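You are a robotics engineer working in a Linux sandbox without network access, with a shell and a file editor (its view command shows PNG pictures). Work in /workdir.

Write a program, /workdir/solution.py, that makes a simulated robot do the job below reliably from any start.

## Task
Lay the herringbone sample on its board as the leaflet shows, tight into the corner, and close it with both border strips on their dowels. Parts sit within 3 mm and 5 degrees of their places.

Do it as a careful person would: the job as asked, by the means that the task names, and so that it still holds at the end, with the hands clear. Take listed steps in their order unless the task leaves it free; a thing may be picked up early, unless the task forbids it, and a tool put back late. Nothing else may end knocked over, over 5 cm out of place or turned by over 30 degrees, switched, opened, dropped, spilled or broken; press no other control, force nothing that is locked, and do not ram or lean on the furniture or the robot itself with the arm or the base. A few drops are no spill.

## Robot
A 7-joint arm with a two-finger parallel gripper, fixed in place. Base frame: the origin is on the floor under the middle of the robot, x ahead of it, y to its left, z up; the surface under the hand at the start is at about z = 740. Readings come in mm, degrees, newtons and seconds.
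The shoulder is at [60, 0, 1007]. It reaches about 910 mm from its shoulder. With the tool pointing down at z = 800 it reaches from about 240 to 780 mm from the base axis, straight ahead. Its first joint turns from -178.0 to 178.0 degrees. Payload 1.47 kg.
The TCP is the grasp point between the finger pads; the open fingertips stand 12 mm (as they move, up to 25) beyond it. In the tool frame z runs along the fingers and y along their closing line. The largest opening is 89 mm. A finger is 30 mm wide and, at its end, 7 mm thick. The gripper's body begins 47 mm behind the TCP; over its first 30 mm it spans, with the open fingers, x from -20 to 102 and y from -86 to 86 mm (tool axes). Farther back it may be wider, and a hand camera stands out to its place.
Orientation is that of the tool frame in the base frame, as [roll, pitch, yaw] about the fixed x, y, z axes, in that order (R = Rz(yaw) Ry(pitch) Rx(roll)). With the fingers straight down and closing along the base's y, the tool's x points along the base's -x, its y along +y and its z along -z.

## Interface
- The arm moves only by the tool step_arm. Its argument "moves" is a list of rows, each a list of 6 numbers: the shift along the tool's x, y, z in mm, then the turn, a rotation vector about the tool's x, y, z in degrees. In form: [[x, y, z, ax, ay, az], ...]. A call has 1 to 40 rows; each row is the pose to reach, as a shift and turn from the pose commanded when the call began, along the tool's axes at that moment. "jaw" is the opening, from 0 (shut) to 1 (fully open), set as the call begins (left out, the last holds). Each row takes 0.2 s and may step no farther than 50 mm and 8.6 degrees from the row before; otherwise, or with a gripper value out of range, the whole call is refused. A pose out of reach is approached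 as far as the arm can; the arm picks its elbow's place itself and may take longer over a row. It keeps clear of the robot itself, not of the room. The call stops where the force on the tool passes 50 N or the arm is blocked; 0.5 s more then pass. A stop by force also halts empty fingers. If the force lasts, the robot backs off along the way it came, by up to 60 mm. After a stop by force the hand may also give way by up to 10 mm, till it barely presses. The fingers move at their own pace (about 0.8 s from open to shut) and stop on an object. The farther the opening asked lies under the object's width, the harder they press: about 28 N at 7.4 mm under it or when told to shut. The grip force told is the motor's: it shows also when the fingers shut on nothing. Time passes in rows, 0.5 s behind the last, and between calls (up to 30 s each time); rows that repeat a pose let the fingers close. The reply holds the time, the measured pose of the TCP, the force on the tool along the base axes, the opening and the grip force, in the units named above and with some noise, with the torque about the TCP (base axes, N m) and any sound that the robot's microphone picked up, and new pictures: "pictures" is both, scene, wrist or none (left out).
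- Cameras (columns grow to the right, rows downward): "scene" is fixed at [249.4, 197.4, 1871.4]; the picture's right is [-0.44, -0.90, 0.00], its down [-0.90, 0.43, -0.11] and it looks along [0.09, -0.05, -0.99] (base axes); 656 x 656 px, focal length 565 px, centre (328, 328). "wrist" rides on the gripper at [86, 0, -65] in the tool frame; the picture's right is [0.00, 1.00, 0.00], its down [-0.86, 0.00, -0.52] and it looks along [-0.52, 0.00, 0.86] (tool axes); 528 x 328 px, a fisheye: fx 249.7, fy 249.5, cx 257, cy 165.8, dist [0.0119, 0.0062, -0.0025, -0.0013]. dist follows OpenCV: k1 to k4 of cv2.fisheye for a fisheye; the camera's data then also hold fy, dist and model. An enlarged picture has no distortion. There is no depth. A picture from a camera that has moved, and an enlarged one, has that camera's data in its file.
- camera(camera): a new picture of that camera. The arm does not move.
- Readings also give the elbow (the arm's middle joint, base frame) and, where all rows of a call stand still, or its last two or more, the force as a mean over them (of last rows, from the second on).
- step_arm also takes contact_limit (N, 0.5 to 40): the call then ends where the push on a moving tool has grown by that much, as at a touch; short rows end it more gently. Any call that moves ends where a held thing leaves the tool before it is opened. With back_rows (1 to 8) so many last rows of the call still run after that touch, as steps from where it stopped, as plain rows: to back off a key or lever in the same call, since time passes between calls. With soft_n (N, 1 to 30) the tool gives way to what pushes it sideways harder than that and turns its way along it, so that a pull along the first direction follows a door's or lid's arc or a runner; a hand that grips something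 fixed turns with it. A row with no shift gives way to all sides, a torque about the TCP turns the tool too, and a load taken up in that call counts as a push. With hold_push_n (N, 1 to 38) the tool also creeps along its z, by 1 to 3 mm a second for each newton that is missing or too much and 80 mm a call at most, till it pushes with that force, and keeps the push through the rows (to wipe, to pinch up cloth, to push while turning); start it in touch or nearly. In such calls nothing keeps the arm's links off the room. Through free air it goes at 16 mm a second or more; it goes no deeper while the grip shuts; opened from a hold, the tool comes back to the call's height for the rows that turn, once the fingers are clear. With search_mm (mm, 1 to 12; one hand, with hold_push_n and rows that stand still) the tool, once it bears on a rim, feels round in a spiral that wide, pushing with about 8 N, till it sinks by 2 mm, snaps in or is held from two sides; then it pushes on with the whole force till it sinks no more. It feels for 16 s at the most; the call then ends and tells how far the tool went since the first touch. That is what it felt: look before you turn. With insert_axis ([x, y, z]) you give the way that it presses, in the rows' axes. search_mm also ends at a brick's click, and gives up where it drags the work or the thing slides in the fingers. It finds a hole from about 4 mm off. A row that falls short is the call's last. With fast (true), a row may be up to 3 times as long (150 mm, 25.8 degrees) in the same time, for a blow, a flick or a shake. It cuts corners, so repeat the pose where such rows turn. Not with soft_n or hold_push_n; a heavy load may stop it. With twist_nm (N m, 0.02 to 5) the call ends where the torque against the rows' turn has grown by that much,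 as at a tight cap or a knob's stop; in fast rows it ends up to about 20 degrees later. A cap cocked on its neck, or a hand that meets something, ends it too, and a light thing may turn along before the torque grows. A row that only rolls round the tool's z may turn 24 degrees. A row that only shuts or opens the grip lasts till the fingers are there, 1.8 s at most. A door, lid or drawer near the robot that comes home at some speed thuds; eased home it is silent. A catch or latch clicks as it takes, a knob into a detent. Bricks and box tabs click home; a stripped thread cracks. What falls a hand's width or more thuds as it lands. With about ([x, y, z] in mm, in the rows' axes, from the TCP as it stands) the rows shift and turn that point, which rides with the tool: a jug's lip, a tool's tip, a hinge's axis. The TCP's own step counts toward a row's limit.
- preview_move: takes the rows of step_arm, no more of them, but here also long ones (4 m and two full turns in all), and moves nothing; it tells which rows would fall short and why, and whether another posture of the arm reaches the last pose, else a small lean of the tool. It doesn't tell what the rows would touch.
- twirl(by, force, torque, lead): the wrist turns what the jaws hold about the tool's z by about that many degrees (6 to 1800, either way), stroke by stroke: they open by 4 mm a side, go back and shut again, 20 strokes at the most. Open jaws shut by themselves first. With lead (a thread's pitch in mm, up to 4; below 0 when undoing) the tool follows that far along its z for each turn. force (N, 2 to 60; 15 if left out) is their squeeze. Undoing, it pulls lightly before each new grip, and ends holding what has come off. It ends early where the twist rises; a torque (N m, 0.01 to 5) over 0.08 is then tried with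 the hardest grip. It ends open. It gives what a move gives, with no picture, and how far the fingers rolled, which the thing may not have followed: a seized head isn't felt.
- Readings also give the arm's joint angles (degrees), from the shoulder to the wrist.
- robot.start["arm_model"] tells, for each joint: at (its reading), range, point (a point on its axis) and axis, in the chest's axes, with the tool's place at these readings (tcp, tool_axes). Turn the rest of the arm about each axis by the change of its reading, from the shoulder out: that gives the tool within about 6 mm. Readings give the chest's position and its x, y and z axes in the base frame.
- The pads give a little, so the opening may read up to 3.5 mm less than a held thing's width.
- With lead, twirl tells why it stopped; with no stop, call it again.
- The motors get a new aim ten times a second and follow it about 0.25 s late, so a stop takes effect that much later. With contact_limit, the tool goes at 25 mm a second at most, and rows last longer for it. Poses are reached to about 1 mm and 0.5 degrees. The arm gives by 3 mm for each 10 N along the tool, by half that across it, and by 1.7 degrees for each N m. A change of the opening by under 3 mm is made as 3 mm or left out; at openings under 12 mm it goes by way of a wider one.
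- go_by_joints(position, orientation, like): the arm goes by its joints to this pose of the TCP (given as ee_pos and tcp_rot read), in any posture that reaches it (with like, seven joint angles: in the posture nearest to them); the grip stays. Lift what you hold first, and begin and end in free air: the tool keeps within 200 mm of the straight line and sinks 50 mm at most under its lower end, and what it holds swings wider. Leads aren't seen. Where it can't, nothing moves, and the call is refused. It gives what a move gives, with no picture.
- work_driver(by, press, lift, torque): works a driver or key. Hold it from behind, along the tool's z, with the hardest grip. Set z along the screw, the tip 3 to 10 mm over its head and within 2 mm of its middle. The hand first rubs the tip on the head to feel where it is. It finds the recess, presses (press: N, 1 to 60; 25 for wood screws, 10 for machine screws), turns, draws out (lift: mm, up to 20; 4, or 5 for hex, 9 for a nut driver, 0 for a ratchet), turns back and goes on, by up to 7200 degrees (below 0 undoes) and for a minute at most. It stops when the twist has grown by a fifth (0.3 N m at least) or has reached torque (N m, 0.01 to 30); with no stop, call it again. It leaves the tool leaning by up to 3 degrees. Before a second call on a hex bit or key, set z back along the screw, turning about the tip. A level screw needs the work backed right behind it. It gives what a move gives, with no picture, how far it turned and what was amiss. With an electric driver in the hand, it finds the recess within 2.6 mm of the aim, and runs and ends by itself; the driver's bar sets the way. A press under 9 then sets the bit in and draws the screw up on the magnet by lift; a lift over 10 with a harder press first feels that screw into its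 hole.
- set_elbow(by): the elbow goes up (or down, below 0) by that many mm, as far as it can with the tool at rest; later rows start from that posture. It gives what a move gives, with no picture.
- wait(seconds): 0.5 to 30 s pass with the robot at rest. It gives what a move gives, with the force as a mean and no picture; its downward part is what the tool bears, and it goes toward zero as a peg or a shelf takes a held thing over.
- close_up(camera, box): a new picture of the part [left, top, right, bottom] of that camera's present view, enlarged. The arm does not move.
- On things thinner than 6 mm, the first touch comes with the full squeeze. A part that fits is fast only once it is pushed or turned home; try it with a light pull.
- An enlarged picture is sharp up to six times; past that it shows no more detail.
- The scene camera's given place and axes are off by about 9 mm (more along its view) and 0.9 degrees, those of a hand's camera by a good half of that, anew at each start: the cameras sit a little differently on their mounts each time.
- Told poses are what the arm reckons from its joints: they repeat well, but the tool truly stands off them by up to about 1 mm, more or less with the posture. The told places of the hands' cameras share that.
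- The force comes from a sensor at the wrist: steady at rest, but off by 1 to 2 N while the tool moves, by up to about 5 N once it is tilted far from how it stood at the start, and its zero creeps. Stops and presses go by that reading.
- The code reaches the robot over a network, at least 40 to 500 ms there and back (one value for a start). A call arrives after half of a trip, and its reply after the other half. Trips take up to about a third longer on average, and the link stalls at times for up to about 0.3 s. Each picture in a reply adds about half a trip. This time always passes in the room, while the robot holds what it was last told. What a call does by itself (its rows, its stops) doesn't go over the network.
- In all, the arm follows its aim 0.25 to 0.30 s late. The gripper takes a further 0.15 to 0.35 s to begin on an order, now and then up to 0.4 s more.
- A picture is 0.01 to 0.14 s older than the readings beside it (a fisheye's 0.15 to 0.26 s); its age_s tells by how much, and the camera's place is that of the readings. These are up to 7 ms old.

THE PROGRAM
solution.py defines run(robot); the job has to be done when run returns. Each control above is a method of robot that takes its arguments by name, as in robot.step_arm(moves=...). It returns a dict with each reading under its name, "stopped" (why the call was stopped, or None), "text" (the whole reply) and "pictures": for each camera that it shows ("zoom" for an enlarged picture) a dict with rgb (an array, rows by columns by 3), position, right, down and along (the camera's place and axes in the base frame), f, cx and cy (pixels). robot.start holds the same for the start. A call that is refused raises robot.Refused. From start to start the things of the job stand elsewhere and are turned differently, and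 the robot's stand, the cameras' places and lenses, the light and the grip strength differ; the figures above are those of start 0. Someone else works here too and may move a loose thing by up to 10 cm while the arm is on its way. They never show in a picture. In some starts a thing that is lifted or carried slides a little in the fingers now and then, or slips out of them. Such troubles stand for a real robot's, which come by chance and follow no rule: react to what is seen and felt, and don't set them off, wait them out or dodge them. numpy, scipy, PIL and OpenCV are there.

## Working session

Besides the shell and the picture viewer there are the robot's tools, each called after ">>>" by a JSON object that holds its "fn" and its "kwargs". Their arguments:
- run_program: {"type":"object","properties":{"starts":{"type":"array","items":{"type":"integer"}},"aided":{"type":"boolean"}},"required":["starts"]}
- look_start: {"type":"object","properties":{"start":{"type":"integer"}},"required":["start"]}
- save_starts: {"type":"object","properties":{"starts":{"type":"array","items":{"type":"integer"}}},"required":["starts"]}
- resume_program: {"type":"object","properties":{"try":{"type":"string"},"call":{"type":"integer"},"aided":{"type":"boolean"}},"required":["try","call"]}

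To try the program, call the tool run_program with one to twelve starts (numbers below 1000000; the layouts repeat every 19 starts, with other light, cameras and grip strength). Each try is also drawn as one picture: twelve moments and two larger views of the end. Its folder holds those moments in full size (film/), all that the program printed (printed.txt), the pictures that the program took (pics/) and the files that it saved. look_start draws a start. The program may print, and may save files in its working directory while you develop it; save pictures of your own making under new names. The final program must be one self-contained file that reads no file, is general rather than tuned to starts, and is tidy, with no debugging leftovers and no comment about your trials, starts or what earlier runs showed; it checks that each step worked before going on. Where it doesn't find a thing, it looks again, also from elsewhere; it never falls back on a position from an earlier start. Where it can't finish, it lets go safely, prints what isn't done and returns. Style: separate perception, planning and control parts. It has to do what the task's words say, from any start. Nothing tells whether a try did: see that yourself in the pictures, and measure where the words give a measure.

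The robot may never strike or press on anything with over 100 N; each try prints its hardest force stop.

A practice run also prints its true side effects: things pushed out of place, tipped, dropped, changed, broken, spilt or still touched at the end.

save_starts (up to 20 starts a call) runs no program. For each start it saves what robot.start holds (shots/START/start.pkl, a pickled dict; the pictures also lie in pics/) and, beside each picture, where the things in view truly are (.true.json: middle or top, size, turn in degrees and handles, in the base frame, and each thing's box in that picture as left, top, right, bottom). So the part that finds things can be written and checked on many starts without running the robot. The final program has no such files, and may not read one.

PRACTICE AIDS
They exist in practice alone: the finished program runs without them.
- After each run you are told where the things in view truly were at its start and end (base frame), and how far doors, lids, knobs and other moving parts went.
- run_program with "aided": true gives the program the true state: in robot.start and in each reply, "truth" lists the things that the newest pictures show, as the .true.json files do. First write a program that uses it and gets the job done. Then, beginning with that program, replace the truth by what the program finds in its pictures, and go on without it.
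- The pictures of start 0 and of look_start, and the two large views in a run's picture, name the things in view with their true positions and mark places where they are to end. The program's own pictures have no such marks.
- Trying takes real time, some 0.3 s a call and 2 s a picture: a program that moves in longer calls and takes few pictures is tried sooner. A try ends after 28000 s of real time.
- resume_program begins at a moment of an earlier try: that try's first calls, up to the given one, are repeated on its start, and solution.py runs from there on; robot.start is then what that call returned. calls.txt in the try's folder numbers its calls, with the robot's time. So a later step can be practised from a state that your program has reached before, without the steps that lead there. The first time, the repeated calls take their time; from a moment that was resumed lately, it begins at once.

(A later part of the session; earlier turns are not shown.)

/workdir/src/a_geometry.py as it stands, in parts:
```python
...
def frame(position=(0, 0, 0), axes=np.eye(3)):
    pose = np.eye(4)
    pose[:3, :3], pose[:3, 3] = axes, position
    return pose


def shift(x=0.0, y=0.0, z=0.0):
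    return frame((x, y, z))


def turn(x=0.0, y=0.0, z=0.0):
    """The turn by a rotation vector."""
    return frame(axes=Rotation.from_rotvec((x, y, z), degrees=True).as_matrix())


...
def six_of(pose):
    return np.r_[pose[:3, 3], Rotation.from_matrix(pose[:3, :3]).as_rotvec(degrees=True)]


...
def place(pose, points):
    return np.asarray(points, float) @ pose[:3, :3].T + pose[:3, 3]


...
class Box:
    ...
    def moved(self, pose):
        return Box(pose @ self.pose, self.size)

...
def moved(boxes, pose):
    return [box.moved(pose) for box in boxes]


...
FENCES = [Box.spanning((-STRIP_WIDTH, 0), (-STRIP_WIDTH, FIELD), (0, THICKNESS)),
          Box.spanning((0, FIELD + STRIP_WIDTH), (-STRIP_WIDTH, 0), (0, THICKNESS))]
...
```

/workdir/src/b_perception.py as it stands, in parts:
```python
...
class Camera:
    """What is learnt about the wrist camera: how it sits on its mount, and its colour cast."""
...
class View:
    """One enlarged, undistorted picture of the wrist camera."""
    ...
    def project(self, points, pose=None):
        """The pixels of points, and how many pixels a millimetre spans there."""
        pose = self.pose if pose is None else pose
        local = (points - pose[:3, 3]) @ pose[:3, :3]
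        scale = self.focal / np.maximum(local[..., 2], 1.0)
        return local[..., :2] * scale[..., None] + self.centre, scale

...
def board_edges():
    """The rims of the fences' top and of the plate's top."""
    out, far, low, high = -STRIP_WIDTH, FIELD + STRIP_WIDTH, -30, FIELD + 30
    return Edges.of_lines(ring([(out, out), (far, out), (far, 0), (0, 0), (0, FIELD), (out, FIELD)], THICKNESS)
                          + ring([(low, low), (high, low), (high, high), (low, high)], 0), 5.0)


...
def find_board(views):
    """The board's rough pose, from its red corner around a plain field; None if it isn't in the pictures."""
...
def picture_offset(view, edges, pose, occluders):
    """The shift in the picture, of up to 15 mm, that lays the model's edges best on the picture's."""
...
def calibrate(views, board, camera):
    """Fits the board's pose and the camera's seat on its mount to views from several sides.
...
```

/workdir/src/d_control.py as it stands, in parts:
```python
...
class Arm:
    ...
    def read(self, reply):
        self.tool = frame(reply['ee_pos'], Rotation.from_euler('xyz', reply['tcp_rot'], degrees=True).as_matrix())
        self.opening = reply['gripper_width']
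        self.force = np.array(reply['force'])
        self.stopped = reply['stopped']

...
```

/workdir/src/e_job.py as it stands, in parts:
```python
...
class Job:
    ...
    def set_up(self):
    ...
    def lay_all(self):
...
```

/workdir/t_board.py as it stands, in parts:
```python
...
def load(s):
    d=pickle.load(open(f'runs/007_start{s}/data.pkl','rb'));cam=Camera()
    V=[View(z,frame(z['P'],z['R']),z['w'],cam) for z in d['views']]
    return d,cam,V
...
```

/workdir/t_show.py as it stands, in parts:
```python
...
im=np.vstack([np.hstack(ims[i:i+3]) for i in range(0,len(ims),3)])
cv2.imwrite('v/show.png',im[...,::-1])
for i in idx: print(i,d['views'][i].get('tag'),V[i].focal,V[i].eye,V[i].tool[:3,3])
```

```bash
    offsets = [side * offset for offset in (20, 40, 70, 100) if offset <= room for side in (-1, 1)] + [0]
    fits = [(7.5 if kind == STRIP else 13.0, 16.0, 3.0, 0), (6.5, 8.0, 1.5, 25)]
    skews = (0,) if kind == STRIP else (0, -12, 12, -24, 24, -36, 36)
    choices = []
    for pitch, roll, skew, (depth, spare, margin, extra) in itertools.product(
            (0, 6, -6, 12, -12, 20, -20, 30, 40, 50), (0, -6, 6, -12, 12), skews, fits):
        attitude = turn(z=skew) @ DOWN @ turn(y=pitch) @ turn(x=roll) @ shift(z=-fingertip(kind.width))
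        depth = min(depth + 0.3 * abs(pitch) + 0.4 * abs(roll), 15.5)
        pads = [Box.spanning((-FINGER_HALF_WIDTH, FINGER_HALF_WIDTH), (-kind.width / 2 - 7, kind.width / 2 + 7),
                             (0, fingertip(kind.width)))]
        attitude = lifted_to(attitude, pads, THICKNESS / 2 - depth)
        opening = (kind.width + 34 * abs(np.sin(np.radians(skew)))) / np.cos(np.radians(skew)) + spare + abs(roll) / 3
        for offset, spin in itertools.product(offsets, range(0, 360, kind.symmetry)):
            cost = abs(pitch) + 4 * abs(roll) + 3 * abs(skew) + 0.3 * abs(offset) + extra
            relative = turn(z=spin) @ shift(x=offset) @ attitude
            choices.append(Grasp(relative, min(opening, MAX_OPENING), skew, margin, cost))
    return sorted(choices, key=lambda grasp: grasp.cost)


def hover_pose(tool):
    """Where the hand waits and looks before it goes down to this pose."""
    back = tool @ shift(z=-HOVER)
    return raised(back, tool[2, 3] + HOVER - back[2, 3])


def grasp_fits(world, part, grasp):
    tool = part.pose @ grasp.relative
    if not workable(tool, raised(tool, 45), hover_pose(tool)):
        return False
    others, hand = world.obstacles(part), hand_boxes(grasp.opening)
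    closed = moved(finger_boxes(part.kind.width), tool)
    turned = Box(shift(*tool[:3, 3]) @ turn(z=grasp.skew) @ shift(*-tool[:3, 3]) @ part.pose, part.kind.size)
    return (lowest(closed) > TABLE_Z + 2.5
            and clearance(moved(hand, tool), others) >= grasp.margin and clearance(closed, others) >= 0.5
            and clearance(moved(hand, tool), [part.box]) >= 2.0
            and (not grasp.skew or clearance([raised_box(turned, 1.0)], others) >= 1.0)
            and all(clearance(moved(hand, pose), world.tall_things()) >= 10 for pose in (tool, hover_pose(tool))))


def raised_box(box, height):
    return box.moved(shift(z=height))


def plan_grasp(world, parts):
    """The part among these that is easiest to take, with its grasp; or None."""
    best = (np.inf, None)
    for part in parts:
        for grasp in grasp_choices(part.kind):
            if grasp.cost >= best[0]:
                break
            if grasp_fits(world, part, grasp):
                cost = grasp.cost + 0.02 * abs(polar(part.pose @ grasp.relative)[3])
                best = min(best, (cost, (part, grasp)), key=lambda entry: entry[0])
    return best[1]


# ---------------------------------------------------------------- pushing a block home

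@dataclass
class Push:
    """The fingers go down at start and move level to end; there a push home meets the neighbours."""
    start: np.ndarray
    end: np.ndarray
    opening: float
    home: bool


PUSH_RUN_UP = 5.0
PUSH_HEIGHT = 4.0
STRADDLE = 22.0
PUSH_STYLES = sorted(itertools.product((0, -3, 3, -6, 6, -10, 10), (0, 6, 12), (0.0, STRADDLE), (0, 90, -90, 180)),
                     key=lambda style: 3 * abs(style[0]) + 2 * style[1] + 0.8 * style[2] + 0.1 * abs(style[3]))


def plan_push(world, part, box, axis, travel, home, yaw):
    """One push of a part, which lies at box, toward the corner along an axis of the board; or None.

    Shut fingers push with their back or their sides; slightly open ones straddle a dowel and push with their sides.
    """
    outward, sideways = world.board[:3, axis], world.board[:3, 1 - axis]
    others = world.obstacles(part)
    shares = np.linspace(0, 1, int(travel / 4) + 2)
    if any(clearance([box.moved(shift(*-outward * travel * share))], moved(DOWELS, world.board)) < 1.5
           for share in shares):
        return None
    for aside, lean, opening, spin in PUSH_STYLES:
        attitude = turn(z=yaw + spin) @ DOWN
        if opening and abs(attitude[:3, 0] @ outward) < 0.7:
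            continue
        fingers = finger_boxes(opening)
        attitude = turn(*np.cross(outward, (0, 0, 1)) * lean) @ attitude @ shift(z=-fingertip(opening))
        behind = box.centre + sideways * aside + outward * (np.abs(outward @ box.pose[:3, :3]) @ box.size / 2 + 25)
        touch = lifted_to(shift(*behind) @ attitude, fingers, world.board[2, 3] + PUSH_HEIGHT)
        for _ in range(3):
            touch = shift(*-outward * clearance(moved(fingers, touch), [box])) @ touch
        start, end = shift(*outward * PUSH_RUN_UP) @ touch, shift(*-outward * travel) @ touch
        if (workable(start, end, raised(start, 25))
                and all(clearance(moved(fingers, between(start, end, share)), others) >= 2.5 for share in shares)
                and clearance(moved(hand_boxes(opening), end), world.tall_things()) >= 10):
            return Push(start, end, opening, home)
    return None


def offset_from(world, slot, pose):
    """How far a part at this pose lies from its slot along the board's axes, and by what angle."""
    local = inverse(world.board) @ pose
    return local[:3, 3] - slot.pose[:3, 3], wrap(heading(local[:, 0]) - heading(slot.pose[:, 0]), slot.kind.symmetry)


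def plan_pushes(world, part, pose, slot, yaw):
    """The pushes that take a block from a pose near its slot into it: nearly home one way, then home both ways."""
    offset, angle = offset_from(world, slot, pose)
    if abs(angle) > 12 or abs(offset[2]) > 2.5 or tilt_of(pose) > 3 or offset[:2].min() < -2 or offset[:2].max() > 75:
        return None
    yaw = heading(world.board[:, 0]) + 90 * round(wrap(yaw - heading(world.board[:, 0])) / 90)
    across = int(abs(slot.pose[1, 1]) > 0.5)
    for first in (across, 1 - across):
        gaps, box, pushes = np.maximum(offset[:2], 0), Box(pose, part.kind.size), []
        for axis, left in [(first, 1.5)] * int(gaps[first] > 3) + [(1 - first, 0), (first, 0)]:
            pushes.append(plan_push(world, part, box, axis, gaps[axis] - left, left == 0, yaw))
            if pushes[-1] is None:
                break
            gaps[axis] = left
            box = Box(world.board @ shift(*gaps) @ slot.pose, part.kind.size)
        else:
            return pushes
    return None


# ---------------------------------------------------------------- where to put a held part

def load_boxes(kind, held, opening):
    """The hand with the part that it holds, in the tool frame."""
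    return hand_boxes(opening) + [Box(held, kind.size)]


def turned_ways(pose, kind, held):
    """The tool poses that put a held part at a pose, the one with the least turn of the wrist first."""
    tools = [pose @ turn(z=spin) @ inverse(held) for spin in range(0, 360, kind.symmetry)]
    return sorted(tools, key=lambda tool: abs(polar(tool)[3]))


def can_release(world, part, held, tool, margin):
    """Whether the hand can set a part down with the tool at this pose and open."""
    others = [box for box in world.obstacles(part) if box.corners()[:, 2].max() > (tool @ held)[2, 3] - 8]
    load = moved(load_boxes(part.kind, held, part.kind.width + RELEASE_MARGIN), tool)
    return (workable(tool, raised(tool, 45)) and clearance(load, others) >= margin
            and clearance(load, world.tall_things()) >= 10)


def plan_set_down(world, part, held, slot):
    """The tool pose that sets a block down just off its slot, with room for the fingers; or None."""
    if tilt_of(held) > 16:
        return None
    for lengthwise, crosswise in itertools.product((5.5, 9, 14, 20, 26, 34, 42, 50), (19.5, 23)):
        for tool in turned_ways(world.board @ slot.pose, part.kind, held):
            closes_along_x = abs(tool[:3, 1] @ world.board[:3, 0]) > 0.7
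            gaps = (crosswise, lengthwise) if closes_along_x else (lengthwise, crosswise)
            tool = shift(*world.board[:3, :2] @ gaps) @ tool
            if (can_release(world, part, held, tool, 2.5)
                    and plan_pushes(world, part, tool @ held, slot, heading(tool[:, 0])) is not None):
                return tool
    return None


def plan_seating(world, held, slot):
    """The tool pose that has a strip seated on its dowels; None if it is held too far from level or off its middle."""
    if tilt_of(held) > 8 or abs(held[0, 3]) > 45:
        return None
    return next((tool for tool in turned_ways(world.board @ slot.pose, STRIP, held)
                 if workable(tool, raised(tool, 45))), None)


def plan_parking(world, part, held, near):
    """The tool pose that sets a part on a free spot of the table from which it is easy to take; or None."""
    spots = [np.array(spot) for spot in itertools.product(range(240, 720, 20), range(-600, 601, 20))]
    spots = [spot for spot in spots if 290 < np.linalg.norm(spot - SHOULDER[:2]) < 660]
    others = world.obstacles(part)
    for margin in (24, 10):
        for spot in sorted(spots, key=lambda spot: np.linalg.norm(spot - near[:2])):
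            if clearance([Box(shift(*spot, TABLE_Z + 10), np.full(3, 20.0))], others) < margin:
                continue
            for yaw in (0, 90, 45, -45):
                pose = shift(*spot, TABLE_Z + THICKNESS / 2) @ turn(z=heading(spot - SHOULDER[:2]) + yaw)
                box = Box(pose, part.kind.size)
                if (clearance([box], others) < margin or clearance([box], world.tall_things()) < 90
                        or any(cv2.pointPolygonTest(world.spread, tuple(corner[:2]), False) < 0
                               for corner in box.corners())):
                    continue
                for tool in turned_ways(pose, part.kind, held):
                    if can_release(world, part, held, tool, margin / 2):
                        return tool
    return None
EOF
cat > src/d_control.py <<'EOF'


# ======================================================================================
# Control
# ======================================================================================

class Setback(Exception):
    """A step didn't go as planned; the job takes stock and goes on."""


class Arm:
    """The arm, the gripper and the wrist camera, commanded by poses in the base frame."""
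    ROW_SHIFT, ROW_TURN, ROWS_PER_CALL = 44.0, 7.5, 20
    EASY_POSTURE = [0, -10, 0, 120, 0, 70, 0]

    def __init__(self, robot):
        self.robot = robot
        self.camera = Camera()
        self.jaw = MAX_OPENING
        self.read(robot.start)

    def read(self, reply):
        self.tool = frame(reply['ee_pos'], Rotation.from_euler('xyz', reply['tcp_rot'], degrees=True).as_matrix())
        self.opening = reply['gripper_width']
        self.force = np.array(reply['force'])
        self.stopped = reply['stopped']

    def step(self, poses, **options):
        rows = [six_of(inverse(self.tool) @ pose).round(3).tolist() for pose in poses]
        self.read(self.robot.step_arm(moves=rows, jaw=self.jaw / MAX_OPENING, **options))

    def unfold(self, tool):
        """Goes to a pose by the joints, in the posture that suits work on the table."""
        angles = Rotation.from_matrix(tool[:3, :3]).as_euler('xyz', degrees=True)
        self.read(self.robot.go_by_joints(position=tool[:3, 3].tolist(), orientation=angles.tolist(),
                                          like=self.EASY_POSTURE))

    def line(self, start, end, step):
        """Evenly spaced poses from after start to end."""
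        six = six_of(inverse(start) @ end)
        count = int(max(np.linalg.norm(six[:3]) / step, np.linalg.norm(six[3:]) / self.ROW_TURN)) + 1
        return [between(start, end, (row + 1) / count) for row in range(count)]

    def follow(self, poses, jaw=None):
        """Moves through free air along straight lines between the poses and settles on the last."""
        self.jaw = self.jaw if jaw is None else jaw
        rows = [row for a, b in zip([self.tool] + poses, poses) for row in self.line(a, b, self.ROW_SHIFT)]
        for first in range(0, len(rows), self.ROWS_PER_CALL):
            chunk = rows[first:first + self.ROWS_PER_CALL]
            self.step(chunk + chunk[-1:])
            if self.stopped:
                raise Setback('the arm was stopped: %s' % self.stopped)
        if np.linalg.norm(self.tool[:3, 3] - poses[-1][:3, 3]) > 8:
            raise Setback('the arm fell short of its aim')

    def settle_on(self, pose):
        """Moves to a pose nearby and corrects what is left over."""
        for _ in range(3):
            self.follow([pose])
            error = six_of(inverse(self.tool) @ pose)
            if np.linalg.norm(error[:3]) < 0.4 and np.linalg.norm(error[3:]) < 0.15:
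                break

    def feel(self, end, limit, slow=0.0):
        """Moves straight toward a pose, over the last slow mm in short steps; whether a touch ended the move."""
        length = np.linalg.norm(end[:3, 3] - self.tool[:3, 3])
        split = between(self.tool, end, max(0.0, 1 - slow / (length + 1e-9)))
        rows = self.line(self.tool, split, 4.0) + (self.line(split, end, 1.5) if slow else [])
        self.step(rows + [end], contact_limit=limit)
        return bool(self.stopped)

    def grip(self, jaw):
        self.jaw = jaw
        self.step([self.tool])

    def picture(self, points=None):
        """A picture of the wrist camera: enlarged to hold the points, or as wide as it goes."""
        box = [100, 0, 428, 328]
        if points is not None:
            rays = place(inverse(self.tool @ CAMERA_IN_TOOL), points)
            aside = np.linalg.norm(rays[:, :2], axis=1, keepdims=True) + 1e-9
            pixels = FISHEYE_CENTRE + FISHEYE_FOCAL * rays[:, :2] / aside * np.arctan2(aside, rays[:, 2:])
            low = np.clip(pixels.min(0), (100, 0), (368, 268))
            box = [int(value) for value in np.r_[low, np.clip(pixels.max(0), low + 60, (428, 328))]]
        reply = self.robot.close_up(camera='wrist', box=box)
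        return View(reply['pictures']['zoom'], self.tool, self.opening, self.camera)
EOF
cat > src/e_job.py <<'EOF'


# ======================================================================================
# The job
# ======================================================================================

class Failure(Exception):
    """The job can't be finished."""


def trace(*words):
    print(*words)


class Job:
    TRIES_PER_SLOT = 10

    def __init__(self, robot):
        self.arm = Arm(robot)
        self.world = None
        self.load = None
        self.held = None

    # ------------------------------------------------------------ getting about and looking

    def obstacles(self):
        return [COLUMN] if self.world is None else self.world.obstacles(self.load) + self.world.tall_things()

    def carried(self, opening):
        return hand_boxes(opening) if self.load is None else load_boxes(self.load.kind, self.held, opening)

    def clear_of_table(self, tool):
        """The pose, raised if need be so that the hand and its load pass over all parts."""
        top = TABLE_Z + 60 if self.world is None else self.world.top(self.load)
        clear = lifted_to(tool, self.carried(min(self.arm.opening, 40)), top + CARRY_CLEARANCE)
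        return clear if clear[2, 3] > tool[2, 3] else tool

    def travel(self, goal, jaw=None):
        """Rises clear of the parts and goes to the goal."""
        start = self.clear_of_table(self.arm.tool)
        if start[2, 3] > self.arm.tool[2, 3] + 3:
            self.arm.follow([start])
        route = plan_route(start, goal, self.carried(max(self.arm.opening, jaw or 0)), self.obstacles())
        if route is None:
            raise Setback('there is no free way for the hand')
        self.arm.follow(route, jaw)

    def look_at(self, point, distance, yaw=0.0, slant=0.0, around=None):
        """A list with a view of the point, or an empty one if the camera can't get there."""
        tool = plan_look(point, distance, yaw, slant, self.obstacles())
        if tool is None:
            return []
        self.travel(tool, MAX_OPENING)
        return [self.arm.picture(around)]

    def survey(self):
        """Views that cover the table around the board."""
        middle = place(self.world.board, (FIELD / 2, FIELD / 2, -PLATE_THICKNESS))
        offsets = (460, 230, 0, -230, -460)[::1 if self.arm.tool[1, 3] > middle[1] else -1]
        return [view for offset in offsets for view in self.look_at(middle + (-40, offset, 0), 420)]

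    # ------------------------------------------------------------ finding everything

    def locate_board(self):
        self.arm.unfold(plan_look((480, 30, TABLE_Z), 450, 0, 0, [COLUMN]))
        views = [self.arm.picture()]
        for point in ((450, 250), (450, -250), (620, 0), (350, 0)):
            board = find_board(views)
            if board is not None:
                self.arm.camera.white = board_colour(views, board)
                self.world = World(board)
                return
            views += self.look_at((*point, TABLE_Z), 450)
        raise Failure('the board was not found')

    def measure_board(self, views):
        """Looks at the board from several sides to learn its exact place and the camera's seat."""
        world = self.world
        views = best_views(views, PLATE.moved(world.board))[:1]
        middle = place(world.board, (FIELD / 2, FIELD / 2, 0))
        for yaws, distance in (((-90, 0, 90), 330), ((60, -60), 380), ((-30, 30), 300)):
            for yaw in yaws:
                views += self.look_at(middle + place(turn(z=yaw), (-35, 0, 0)), distance, yaw, -12)
            fit = calibrate(views, world.board, self.arm.camera)
            trace('board', fit.pose[:3, 3], heading(fit.pose[:, 0]), fit.support, six_of(self.arm.camera.mount))
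            if fit.support > 0.6:
                world.board = fit.pose
                return
        raise Failure('the board could not be measured')

    def set_up(self):
        self.locate_board()
        world = self.world
        views = self.survey()
        world.leaflet = find_leaflet(views, world.board)
        trace('leaflet', None if world.leaflet is None else six_of(world.leaflet))
        self.measure_board(views)
        world.leaflet = find_leaflet(views, world.board)
        trace('leaflet', None if world.leaflet is None else six_of(world.leaflet))
        self.find_parts(views)
        corners = np.concatenate([box.corners() for box in world.obstacles()])
        world.spread = cv2.convexHull(corners[:, :2].astype(np.float32))

    def find_parts(self, views):
        take_stock(views, self.world)
        trace('missing', [str(kind) for kind in self.world.missing()])

    # ------------------------------------------------------------ taking and putting down

    def sight(self, part):
        """Finds a part anew in a close picture, together with the loose parts next to it."""
        world = self.world
        views = [self.arm.picture(part.box.corners(35))]
        fit = refit(views, part, ON_A_LEVEL, NUDGED, world.obstacles(part))
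        if fit is None:
            raise Setback('the %s is not where it was' % part.kind)
        trace('  sight', part.kind, six_of(inverse(part.pose) @ fit.pose)[[0, 1, 5]], round(fit.support, 2))
        part.pose = fit.pose
        for other in world.loose():
            if other is not part and clearance([other.box], [part.box]) < 35:
                fit = refit(views, other, ON_A_LEVEL, UNMOVED, world.obstacles(other))
                other.pose = other.pose if fit is None else fit.pose

    def pick(self, part, grasp):
        arm = self.arm
        trace('  pick', part.kind, part.box.centre, 'cost', grasp.cost, polar(part.pose @ grasp.relative))
        self.travel(hover_pose(part.pose @ grasp.relative), grasp.opening)
        self.sight(part)
        if not grasp_fits(self.world, part, grasp):
            return False
        tool = part.pose @ grasp.relative
        arm.follow([lifted_to(tool, finger_boxes(grasp.opening), part.box.corners()[:, 2].max() + 6)])
        if arm.feel(tool, 6):
            raise Setback('a finger landed on something beside the %s' % part.kind)
        arm.grip(0)
        if abs(arm.opening - part.kind.width) > 4:
            trace('width', arm.opening)
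            raise Setback('the fingers missed the %s' % part.kind)
        self.load, self.held = part, held_pose(arm.tool, part.pose)
        arm.follow([self.clear_of_table(arm.tool)])
        return True

    def check_hold(self):
        """Measures how the part sits in the fingers."""
        arm, kind = self.arm, self.load.kind
        if abs(arm.opening - kind.width) > 4:
            raise Setback('the %s slipped out' % kind)
        expected = Part(kind, arm.tool @ self.held)
        fit = refit([arm.picture(expected.box.corners(15))], expected, IN_THE_HAND, SLID)
        if fit is None:
            raise Setback('the %s sits oddly in the fingers' % kind)
        trace('  hold', six_of(inverse(expected.pose) @ fit.pose), round(fit.support, 2))
        self.held = inverse(arm.tool) @ fit.pose

    def carry_to(self, plan):
        """Carries the load over the pose that plan gives for its hold; that pose, or None if there is none."""
        for _ in range(3):
            tool = plan()
            if tool is None:
                return None
            above = self.clear_of_table(tool)
            self.travel(above)
            self.check_hold()
            tool = plan()
            if tool is not None and np.linalg.norm(six_of(inverse(above) @ self.clear_of_table(tool))) < 5:
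                return tool
        raise Setback('the %s keeps sliding in the fingers' % self.load.kind)

    def let_go(self):
        self.arm.grip(self.load.kind.width + RELEASE_MARGIN)
        self.load = None

    def put_down(self, tool):
        """Lowers the load till it stands and lets go."""
        arm, part = self.arm, self.load
        arm.settle_on(self.clear_of_table(tool))
        touched = arm.feel(raised(tool, -3), 4, slow=7)
        height = arm.tool[2, 3] - tool[2, 3]
        trace('  down', touched, round(height, 1), six_of(inverse(tool) @ arm.tool))
        if height > 3.5 or abs(arm.opening - part.kind.width) > 4:
            raise Setback('the %s did not come down where it should' % part.kind)
        part.pose = laid_flat(arm.tool @ self.held, (tool @ self.held)[2, 3])
        self.let_go()

    def park(self):
        """Puts the load on a free spot of the table."""
        near = self.arm.tool[:3, 3]
        tool = self.carry_to(lambda: plan_parking(self.world, self.load, self.held, near))
        if tool is None:
            raise Setback('there is no free spot for the %s' % self.load.kind)
        self.put_down(tool)

    # ------------------------------------------------------------ laying

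    def push(self, push):
        arm = self.arm
        fingers = finger_boxes(push.opening)
        level = self.world.board[2, 3] + THICKNESS + 7
        if abs(arm.jaw - push.opening) > 1:
            self.travel(self.clear_of_table(push.start), push.opening)
            arm.grip(push.opening)
        arm.follow([lifted_to(arm.tool, fingers, level)] * 2 + [lifted_to(push.start, fingers, level)])
        if arm.feel(push.start, 6):
            raise Setback('a finger landed on something on the board')
        way = push.end[:3, 3] - push.start[:3, 3]
        way /= np.linalg.norm(way)
        touched = arm.feel(shift(*way * 3.5) @ push.end if push.home else push.end, 7, slow=6)
        trace('  push', push.home, touched, round((arm.tool[:3, 3] - push.end[:3, 3]) @ way, 1), arm.force, push.opening, polar(push.end)[3:])
        arm.follow([shift(*way * -3) @ arm.tool])

    def push_home(self, part, slot, pushes):
        for push in pushes:
            self.push(push)
        part.pose = self.world.board @ slot.pose
        self.check_laid(part, slot)

    def check_laid(self, part, slot):
        """Looks at a part that should be in its slot, and books it as laid if it is."""
        world = self.world
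        point = place(part.pose, (0, 0, THICKNESS / 2))
        views = self.look_at(point, 190, heading(self.arm.tool[:, 0]), -20, part.box.corners(30))
        fit = refit(views, part, ON_A_LEVEL, NUDGED, world.obstacles(part))
        if fit is None:
            raise Setback('the %s is not in its place' % slot.name)
        offset, angle = offset_from(world, slot, fit.pose)
        trace('  laid', slot.name, offset, round(angle, 2), round(fit.support, 2))
        if np.abs(offset).max() < 1.5 and abs(angle) < 1.5:
            part.slot = slot
        else:
            part.pose = fit.pose

    def seat_strip(self, tool, slot):
        """Lowers the held strip onto its dowels, lets go and presses it home."""
        arm, world, part = self.arm, self.world, self.load
        floor = world.board[2, 3]
        arm.settle_on(raised(tool, THICKNESS + 4))
        self.check_hold()
        tool = plan_seating(world, self.held, slot)
        outward = place(world.board, slot.pose[:3, 3]) - place(world.board, (FIELD / 2, FIELD / 2, THICKNESS / 2))
        outward = world.board[:3, np.abs(outward @ world.board[:3, :3]).argmax()]
        tool = shift(*outward * 0.7) @ tool
        arm.settle_on(raised(tool, THICKNESS + 4))
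        lowest_tool = lifted_to(tool, finger_boxes(STRIP_WIDTH), floor + THICKNESS + 0.5)
        touched = arm.feel(lowest_tool, 10, slow=25)
        trace('  seat', touched, six_of(inverse(tool) @ arm.tool), lowest_tool[2, 3] - tool[2, 3], arm.force)
        self.check_hold()
        part.pose = world.board @ slot.pose
        self.let_go()
        for side in (-1, 1):
            top = place(part.pose, (side * HOLE_OFFSET * 0.8, 0, THICKNESS / 2))
            press = lifted_to(frame(top, tool[:3, :3]), finger_boxes(0), top[2])
            self.travel(raised(press, 28), 0)
            arm.grip(0)
            touched = arm.feel(raised(press, -8), 20, slow=20)
            trace('  press', touched, round(arm.tool[2, 3] - press[2, 3], 1), arm.force)
        self.check_laid(part, slot)

    def advance(self, slot):
        """Does the next thing that brings a part into this slot."""
        world = self.world
        parts = [part for part in world.loose() if part.kind == slot.kind]
        for part in parts:
            pushes = slot.kind != STRIP and plan_pushes(world, part, part.pose, slot, heading(self.arm.tool[:, 0]))
            if pushes:
                return self.push_home(part, slot, pushes)
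        choice = plan_grasp(world, parts)
        if choice is None:
            raise Failure('no %s can be taken' % slot.kind)
        if not self.pick(*choice):
            return None
        if slot.kind == STRIP:
            tool = self.carry_to(lambda: plan_seating(world, self.held, slot))
            return self.park() if tool is None else self.seat_strip(tool, slot)
        tool = self.carry_to(lambda: plan_set_down(world, self.load, self.held, slot))
        return self.park() if tool is None else self.put_down(tool)

    def recover(self):
        raise Failure('setback')

    def lay_all(self):
        tries = Counter()
        while self.world.open_slots():
            slot = self.world.open_slots()[0]
            tries[slot] += 1
            trace(slot.name, tries[slot])
            if tries[slot] > self.TRIES_PER_SLOT:
                raise Failure('the %s would not go into its place' % slot.name)
            try:
                self.advance(slot)
            except Setback as setback:
                print('Taking stock again: %s.' % setback)
                self.recover()

    def leave(self):
        self.arm.follow([raised(self.arm.tool, 80)])


def run(robot):
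    job = Job(robot)
    try:
        job.set_up()
        job.lay_all()
    except (Failure, Setback) as reason:
        print('Not finished: %s.' % reason)
    job.leave()
EOF
python3 - <<'EOF'
s=open('/workdir/src/c_planning.py').read()
s=s.replace('''def load_boxes(kind, held, opening):''','''def held_pose(tool, pose):
    """A part's pose in the tool frame once the jaws have turned and centred it."""
    held = inverse(tool) @ pose
    across = np.abs(held[1, :2]).argmax()
    side = held[:3, across] * np.sign(held[1, across])
    axes = Rotation.from_rotvec(np.cross(side, (0, 1, 0)) / np.sinc(np.arccos(min(side[1], 1.0)) / np.pi)).as_matrix()
    held = frame(axes=axes) @ held @ turn(z=90 * (1 - across))
    return shift(y=-held[1, 3]) @ held


def laid_flat(pose, height):
    return shift(*pose[:2, 3], height) @ turn(z=heading(pose[:, 0]))


def load_boxes(kind, held, opening):''')
open('/workdir/src/c_planning.py','w').write(s)
s=open('/workdir/src/a_geometry.py').read().replace('import itertools\n','import functools\nimport itertools\n',1)
open('/workdir/src/a_geometry.py','w').write(s)
EOF
cat > src/z_dev.py <<'EOF'


# ---- DEV ONLY
import pickle as _pickle, time as _time, traceback as _tb
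np.set_printoptions(precision=1, suppress=True, linewidth=170)
_run = run
class _Rec:
    def __init__(s, robot):
        s.r, s.log, s.Refused = robot, [], robot.Refused
        s.start = robot.start
    def __getattr__(s, name):
        def call(**kw):
            try:
                r = getattr(s.r, name)(**kw)
            except s.Refused as e:
                s.log.append((name, kw, str(e))); raise
            d = {k: v for k, v in r.items() if k not in ('pictures',)}
            d['pictures'] = {k: dict(p, rgb=cv2.imencode('.jpg', np.asarray(p['rgb'], np.uint8), [1, 97])[1]) for k, p in (r.get('pictures') or {}).items()}
            s.log.append((name, kw, d)); return r
        return call
def run(robot):
    rec = _Rec(robot); t = _time.process_time()
    import builtins
    lines = []
    def tr(*w): lines.append('[%d] ' % len(rec.log) + ' '.join(str(x) for x in w))
    def pr(*w): tr(*w); builtins.print(*w)
    globals()['trace'] = tr; globals()['print'] = pr
    try:
        _run(rec)
    except Exception:
        pr(_tb.format_exc())
    builtins.print('calls', len(rec.log), 'cpu %.0f' % (_time.process_time() - t))
    open('trace.txt', 'w').write('\n'.join(lines) + '\n')
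    _pickle.dump(dict(start={k: v for k, v in robot.start.items() if k != 'pictures'}, log=rec.log), open('log.pkl', 'wb'))
EOF
cat > build.sh <<'EOF'
#!/bin/bash
cd /workdir
if [ "$1" = final ]; then cat src/[a-e]_*.py > solution.py; else cat src/[a-e]_*.py src/z_dev.py > solution.py; fi
python3 -m py_compile solution.py && wc -l solution.py
EOF
chmod +x build.sh && ./build.sh
cat > t_plan.py <<'EOF'
import time,pickle,glob,sys
exec(''.join(open(f).read() for f in sorted(glob.glob('src/[a-e]_*.py'))))
np.set_printoptions(precision=1,suppress=True,linewidth=170)
for cx,cy in ((525,150),(725,150),(525,200),(625,50)):
    w=World(shift(cx,cy,752)@turn(z=180));w.leaflet=shift(cx+85,cy-120,740)
    t=time.time();out=[]
    for slot in BLOCK_SLOTS:
        p=Part(slot.kind,shift(400,400,749.5));w.parts.append(p)
        _,g=plan_grasp(w,[p]);held=held_pose(p.pose@g.relative,p.pose)
        tool=plan_set_down(w,p,held,slot)
        if tool is None: out.append((slot.name,None))
        else:
            P=plan_pushes(w,p,tool@held,slot,heading(tool[:,0]))
            out.append((offset_from(w,slot,tool@held)[0][:2],[(int(q.opening),int(round(wrap(heading(q.end[:,0])))),int(round(tilt_of(q.end)))) for q in P]))
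        p.pose=w.board@slot.pose;p.slot=slot
    print(cx,cy,time.time()-t)
    for o in out: print('  ',*o) if cx==525 and cy==150 or o[1] is None else 0
EOF
python3 t_plan.py
```

```text
1514 solution.py
525 150 1.752587080001831
   [19.5  5.5] [(0, 90, 0), (0, 90, 0), (0, 90, 0)]
   [ 5.5 19.5] [(0, 0, 0), (0, 0, 0), (0, 0, 0)]
   [ 5.5 19.5] [(0, 0, 0), (0, 0, 0), (0, 0, 0)]
   [19.5  5.5] [(0, 90, 0), (0, 90, 0), (0, 90, 0)]
   [ 5.5 19.5] [(0, 0, 0), (0, 0, 0), (0, 0, 0)]
   [ 5.5 19.5] [(0, 0, 0), (0, 0, 0), (0, 0, 0)]
   [ 5.5 19.5] [(0, 0, 0), (0, 0, 0), (0, 0, 0)]
   [19.5  5.5] [(0, 90, 0), (0, 90, 0), (0, 90, 0)]
   [19.5 50. ] [(0, 90, 6), (0, 90, 0), (22, 0, 0)]
   [ 5.5 19.5] [(0, 0, 0), (0, 0, 6), (0, 0, 0)]
   [26.  19.5] [(0, 0, 0), (0, 0, 0), (0, 0, 0)]
   [19.5  5.5] [(0, -90, 0), (0, -90, 0), (0, -90, 0)]
   [ 5.5 19.5] [(0, 0, 0), (0, 0, 6), (0, 0, 0)]
   [19.5  5.5] [(0, -90, 0), (0, -90, 0), (0, -90, 0)]
   [ 5.5 19.5] [(0, 0, 0), (0, 0, 6), (0, 0, 0)]
   [ 5.5 19.5] [(0, 0, 0), (22, 0, 6), (0, 0, 0)]
725 150 0.6520318984985352
525 200 0.7232961654663086
625 50 0.6566481590270996
```

>>> {"fn": "run_program", "kwargs": {"starts": [0]}}

```text
start 0: the program ran to its end; ended at 59 s after 30 calls; force stops 0; side effects: none; picture: runs/009_start0/film.png
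truly, at the start (base frame, mm): long oak block middle [303.0, 451.0, 749.0], turned -78.0 degrees; square walnut block middle [655.0, -148.0, 749.0], turned -81.0 degrees; long walnut block middle [292.0, -330.0, 749.0], turned 58.0 degrees; long oak block middle [378.0, 414.0, 749.0], turned -88.0 degrees; square oak block middle [283.0, 65.0, 749.0], turned -174.0 degrees; short walnut block middle [457.0, -178.0, 749.0], turned -8.0 degrees; long walnut block middle [379.0, -366.0, 749.0], turned -91.0 degrees; long oak block middle [489.0, 428.0, 749.0], turned -110.0 degrees; short oak block middle [290.0, 221.0, 749.0], turned 95.0 degrees; long walnut block middle [454.0, -281.0, 749.0], turned 83.0 degrees; long walnut block middle [518.0, -355.0, 749.0], turned -89.0 degrees; long oak block middle [488.0, 228.0, 749.0], turned -152.0 degrees; short walnut block middle [320.0, -191.0, 749.0], turned -59.0 degrees; short oak block middle [648.0, 331.0, 749.0], turned 108.0 degrees; square walnut block middle [651.0, -284.0, 749.0], turned 137.0 degrees; square oak block middle [327.0, 305.0, 749.0], turned 16.0 degrees
truly, at the end (base frame, mm): long oak block middle [303.0, 451.0, 749.0], turned -78.0 degrees; square walnut block middle [655.0, -148.0, 749.0], turned -81.0 degrees; long walnut block middle [292.0, -330.0, 749.0], turned 58.0 degrees; long oak block middle [378.0, 414.0, 749.0], turned -88.0 degrees; square oak block middle [283.0, 65.0, 749.0], turned -174.0 degrees; short walnut block middle [457.0, -178.0, 749.0], turned -8.0 degrees; long walnut block middle [379.0, -366.0, 749.0], turned -91.0 degrees; long oak block middle [489.0, 428.0, 749.0], turned -110.0 degrees; short oak block middle [290.0, 221.0, 749.0], turned 95.0 degrees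; long walnut block middle [454.0, -281.0, 749.0], turned 83.0 degrees; long walnut block middle [518.0, -355.0, 749.0], turned -89.0 degrees; long oak block middle [488.0, 228.0, 749.0], turned -152.0 degrees; short walnut block middle [320.0, -191.0, 749.0], turned -59.0 degrees; short oak block middle [648.0, 331.0, 749.0], turned 108.0 degrees; square walnut block middle [651.0, -284.0, 749.0], turned 137.0 degrees; square oak block middle [327.0, 305.0, 749.0], turned 16.0 degrees
Not finished: the board could not be measured.
calls 30 cpu 4
```

```bash
cd /workdir && cat runs/009_start0/trace.txt; ls runs/009_start0 runs/009_start0/pics | head -30; cat > dev.py <<'EOF'
import time,pickle,glob,sys,os
exec(''.join(open(f).read() for f in sorted(glob.glob('/workdir/src/[a-e]_*.py'))))
np.set_printoptions(precision=1,suppress=True,linewidth=170)
def folder(name):
    return sorted(glob.glob('/workdir/runs/*%s'%name))[-1]
def logof(name): return pickle.load(open(folder(name)+'/log.pkl','rb'))
def decode(d):
    d=dict(d);d['pictures']={k:dict(p,rgb=cv2.imdecode(p['rgb'],1)) for k,p in d['pictures'].items()};return d
def views_of(name,cam=None,lo=0,hi=1e9):
    L=logof(name);cam=cam or Camera();V={};last=L['start']
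    for i,(n,kw,d) in enumerate(L['log']):
        if isinstance(d,str): continue
        if n=='close_up':
            if lo<=i+1<=hi: V[i+1]=View(decode(d)['pictures']['zoom'],frame(last['ee_pos'],Rotation.from_euler('xyz',last['tcp_rot'],degrees=True).as_matrix()),last['gripper_width'],cam)
        elif 'ee_pos' in d: last=d
    return V,cam
def draw(view,items=(),boxes=()):
    im=np.clip(view.rgb*1.4,0,255).astype(np.uint8).copy()
    for edges,pose in items:
        for p in view.project(place(pose,edges.points))[0]: cv2.circle(im,tuple(np.clip(p*16,-1e5,1e5).round().astype(int)),14,(0,255,0),-1,cv2.LINE_AA,4)
    return im
def sheet(ims,cols=3,size=None,name='v/show.png'):
    ims=[cv2.resize(i,(size,size),interpolation=cv2.INTER_AREA) if size else i for i in ims]
    while len(ims)%cols: ims.append(ims[0]*0)
    cv2.imwrite('/workdir/'+name,np.vstack([np.hstack(ims[i:i+cols]) for i in range(0,len(ims),cols)])[...,::-1])
class End(Exception): pass
class Replay:
    class Refused(Exception): pass
    def __init__(s,name,stop=None):
        L=logof(name);s.start=L['start'];s.log=L['log'][:stop];s.i=0
    def __getattr__(s,name):
        def call(**kw):
            if s.i>=len(s.log): raise End('end')
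            n,k,d=s.log[s.i]
            if n!=name: raise End('diverged at %d: %s for %s'%(s.i,name,n))
            s.i+=1
            if isinstance(d,str): raise s.Refused(d)
            return decode(d)
        return call
def replay(name,stop=None,quiet=True):
    r=Replay(name,stop);job=Job(r)
    globals()['trace']=(lambda *a:None) if quiet else (lambda *a:print('[%d]'%r.i,*a))
    try: job.set_up();job.lay_all()
    except (End,Failure) as e: print('replay:',e)
    return job
EOF
cat > t1.py <<'EOF'
from dev import *
V,cam=views_of('009_start0');print(list(V));V=list(V.values())
b=find_board(V[:1]);print(six_of(b))
sheet([draw(v,[(board_edges(),b)]) for v in V[:9]],3,440)
EOF
python3 t1.py
```

```text
[13] leaflet [721.  64. 740.   0.   0.   2.]
[20] board [570.9 144.4 752. ] 179.34648854100686 0.578062449959968 [-4.9  1.3 -1.   0.4  0.   0.5]
[25] board [570.1 145.5 752. ] 179.80541518653456 0.5795121951219512 [-3.5  0.7 -1.   0.3 -0.1  0. ]
[29] board [568.3 147.5 752. ] -179.19806691909343 0.564319941024696 [-4.2 -0.7 -0.4  0.1  0.1 -1. ]
[29] Not finished: the board could not be measured.
runs/009_start0:
calls.txt
film
film.png
log.pkl
pics
printed.txt
solution.py
trace.txt

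runs/009_start0/pics:
000_scene.json
000_scene.png
000_wrist.json
000_wrist.png
002_zoom.json
002_zoom.png
006_zoom.json
006_zoom.png
008_zoom.json
008_zoom.png
011_zoom.json
011_zoom.png
013_zoom.json
013_zoom.png
016_zoom.json
016_zoom.png
020_zoom.json
020_zoom.png
023_zoom.json
[2, 5, 7, 9, 11, 13, 16, 18, 20, 22, 25, 27, 29]
[571.2 148.2 752.    0.    0.  180. ]
```

View /workdir/v/show.png

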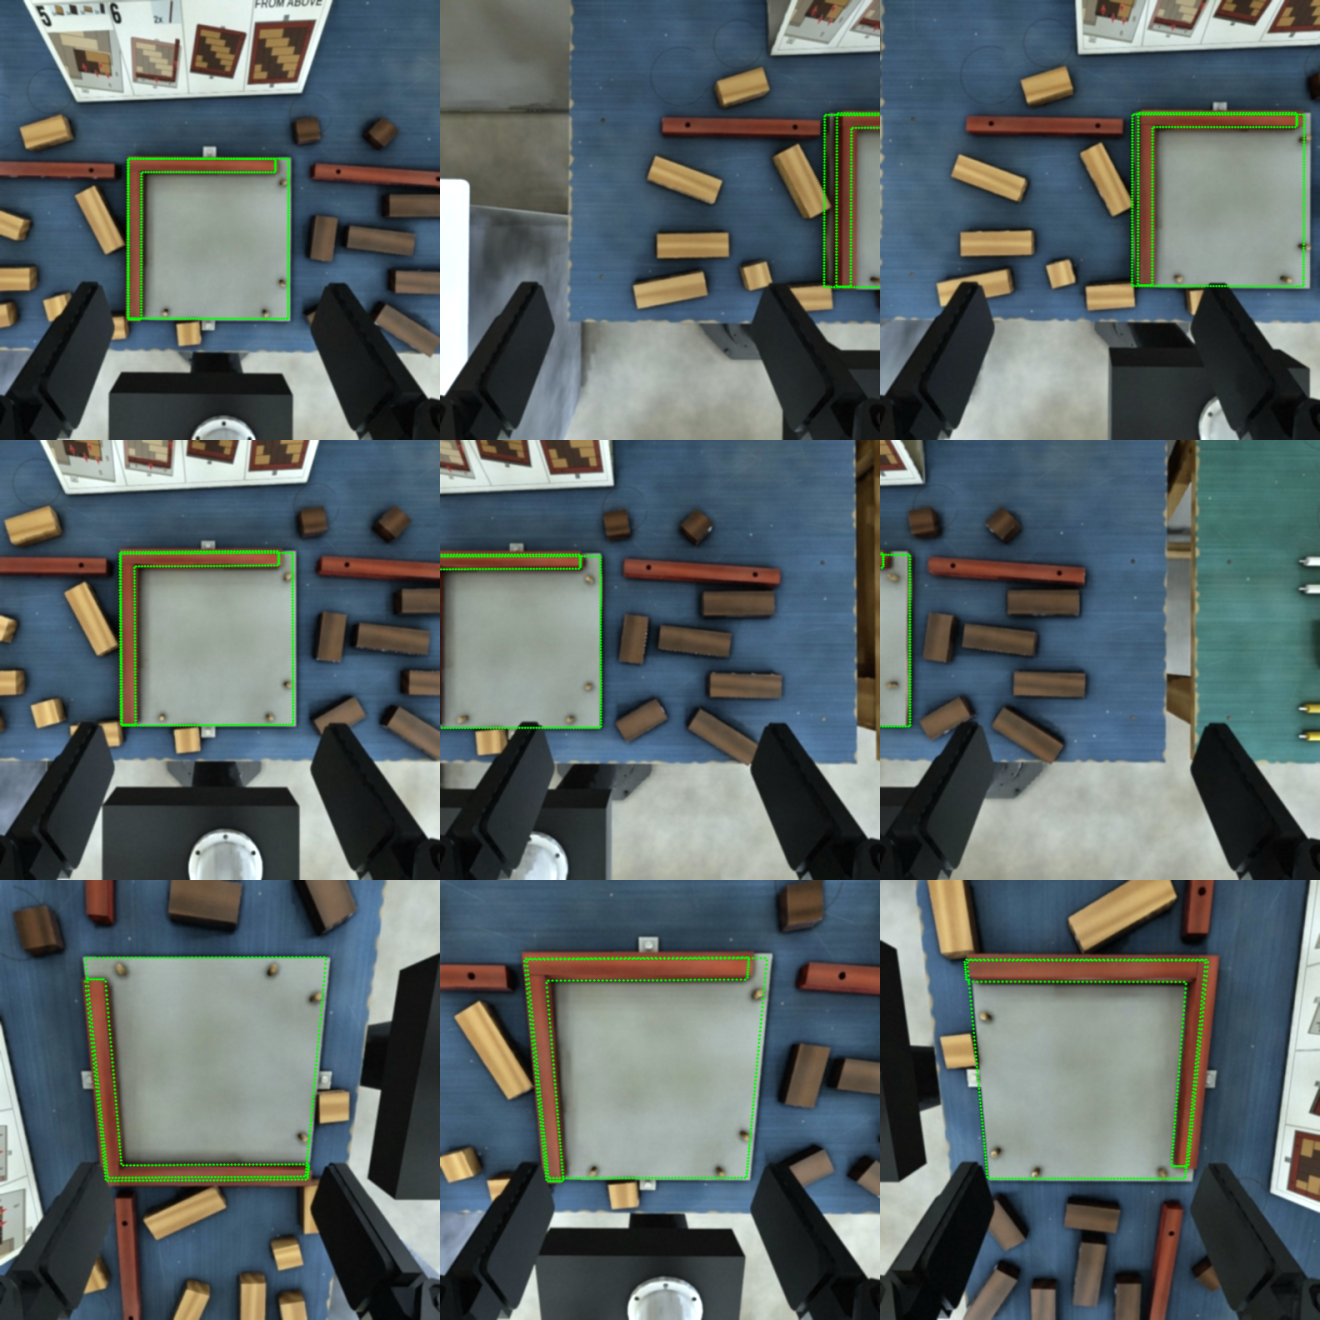

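```bash
cd /workdir && cat > t1.py <<'EOF'
from dev import *
V,cam=views_of('009_start0');print(list(V));V=list(V.values())
b=find_board(V[:1]);U=[V[3]]+V[6:9]
for v in U:
    print(picture_offset(v,board_edges(),b,moved(FENCES,b))/np.median(v.project(place(b,board_edges().points))[1]))
f=calibrate(U,b,cam);print(six_of(f.pose),f.support,six_of(cam.mount),f.hits,f.sought)
sheet([cv2.resize(draw(v,[(board_edges(),f.pose)])[40:420,40:480],None,fx=1.6,fy=1.6) for v in U],2)
f=calibrate(U,shift(575,150,752)@turn(z=180),cam);print(six_of(f.pose),f.support,six_of(cam.mount),f.hits,f.sought)
EOF
python3 t1.py
```

```text
[2, 5, 7, 9, 11, 13, 16, 18, 20, 22, 25, 27, 29]
[4.2 2.1]
[ 6.3 -1.1]
[6.1 3.1]
[2. 4.]
[571.  144.2 752.    0.    0.  179.3] 0.5564451561248999 [-5.2  1.5 -1.   0.4  0.1  0.6] [ 44  13  99 136  14   8   0 179 202   0   0   0] [206  17 202 186  24 189   2 200 209  14   0   0]
[570.9 144.4 752.    0.    0.  179.4] 0.5629510825982358 [-5.   1.2 -0.9  0.4  0.1  0.5] [ 47  13  92 134  15   9   0 185 207   0   0   0] [206  17 202 186  24 188   2 199 209  14   0   0]
```

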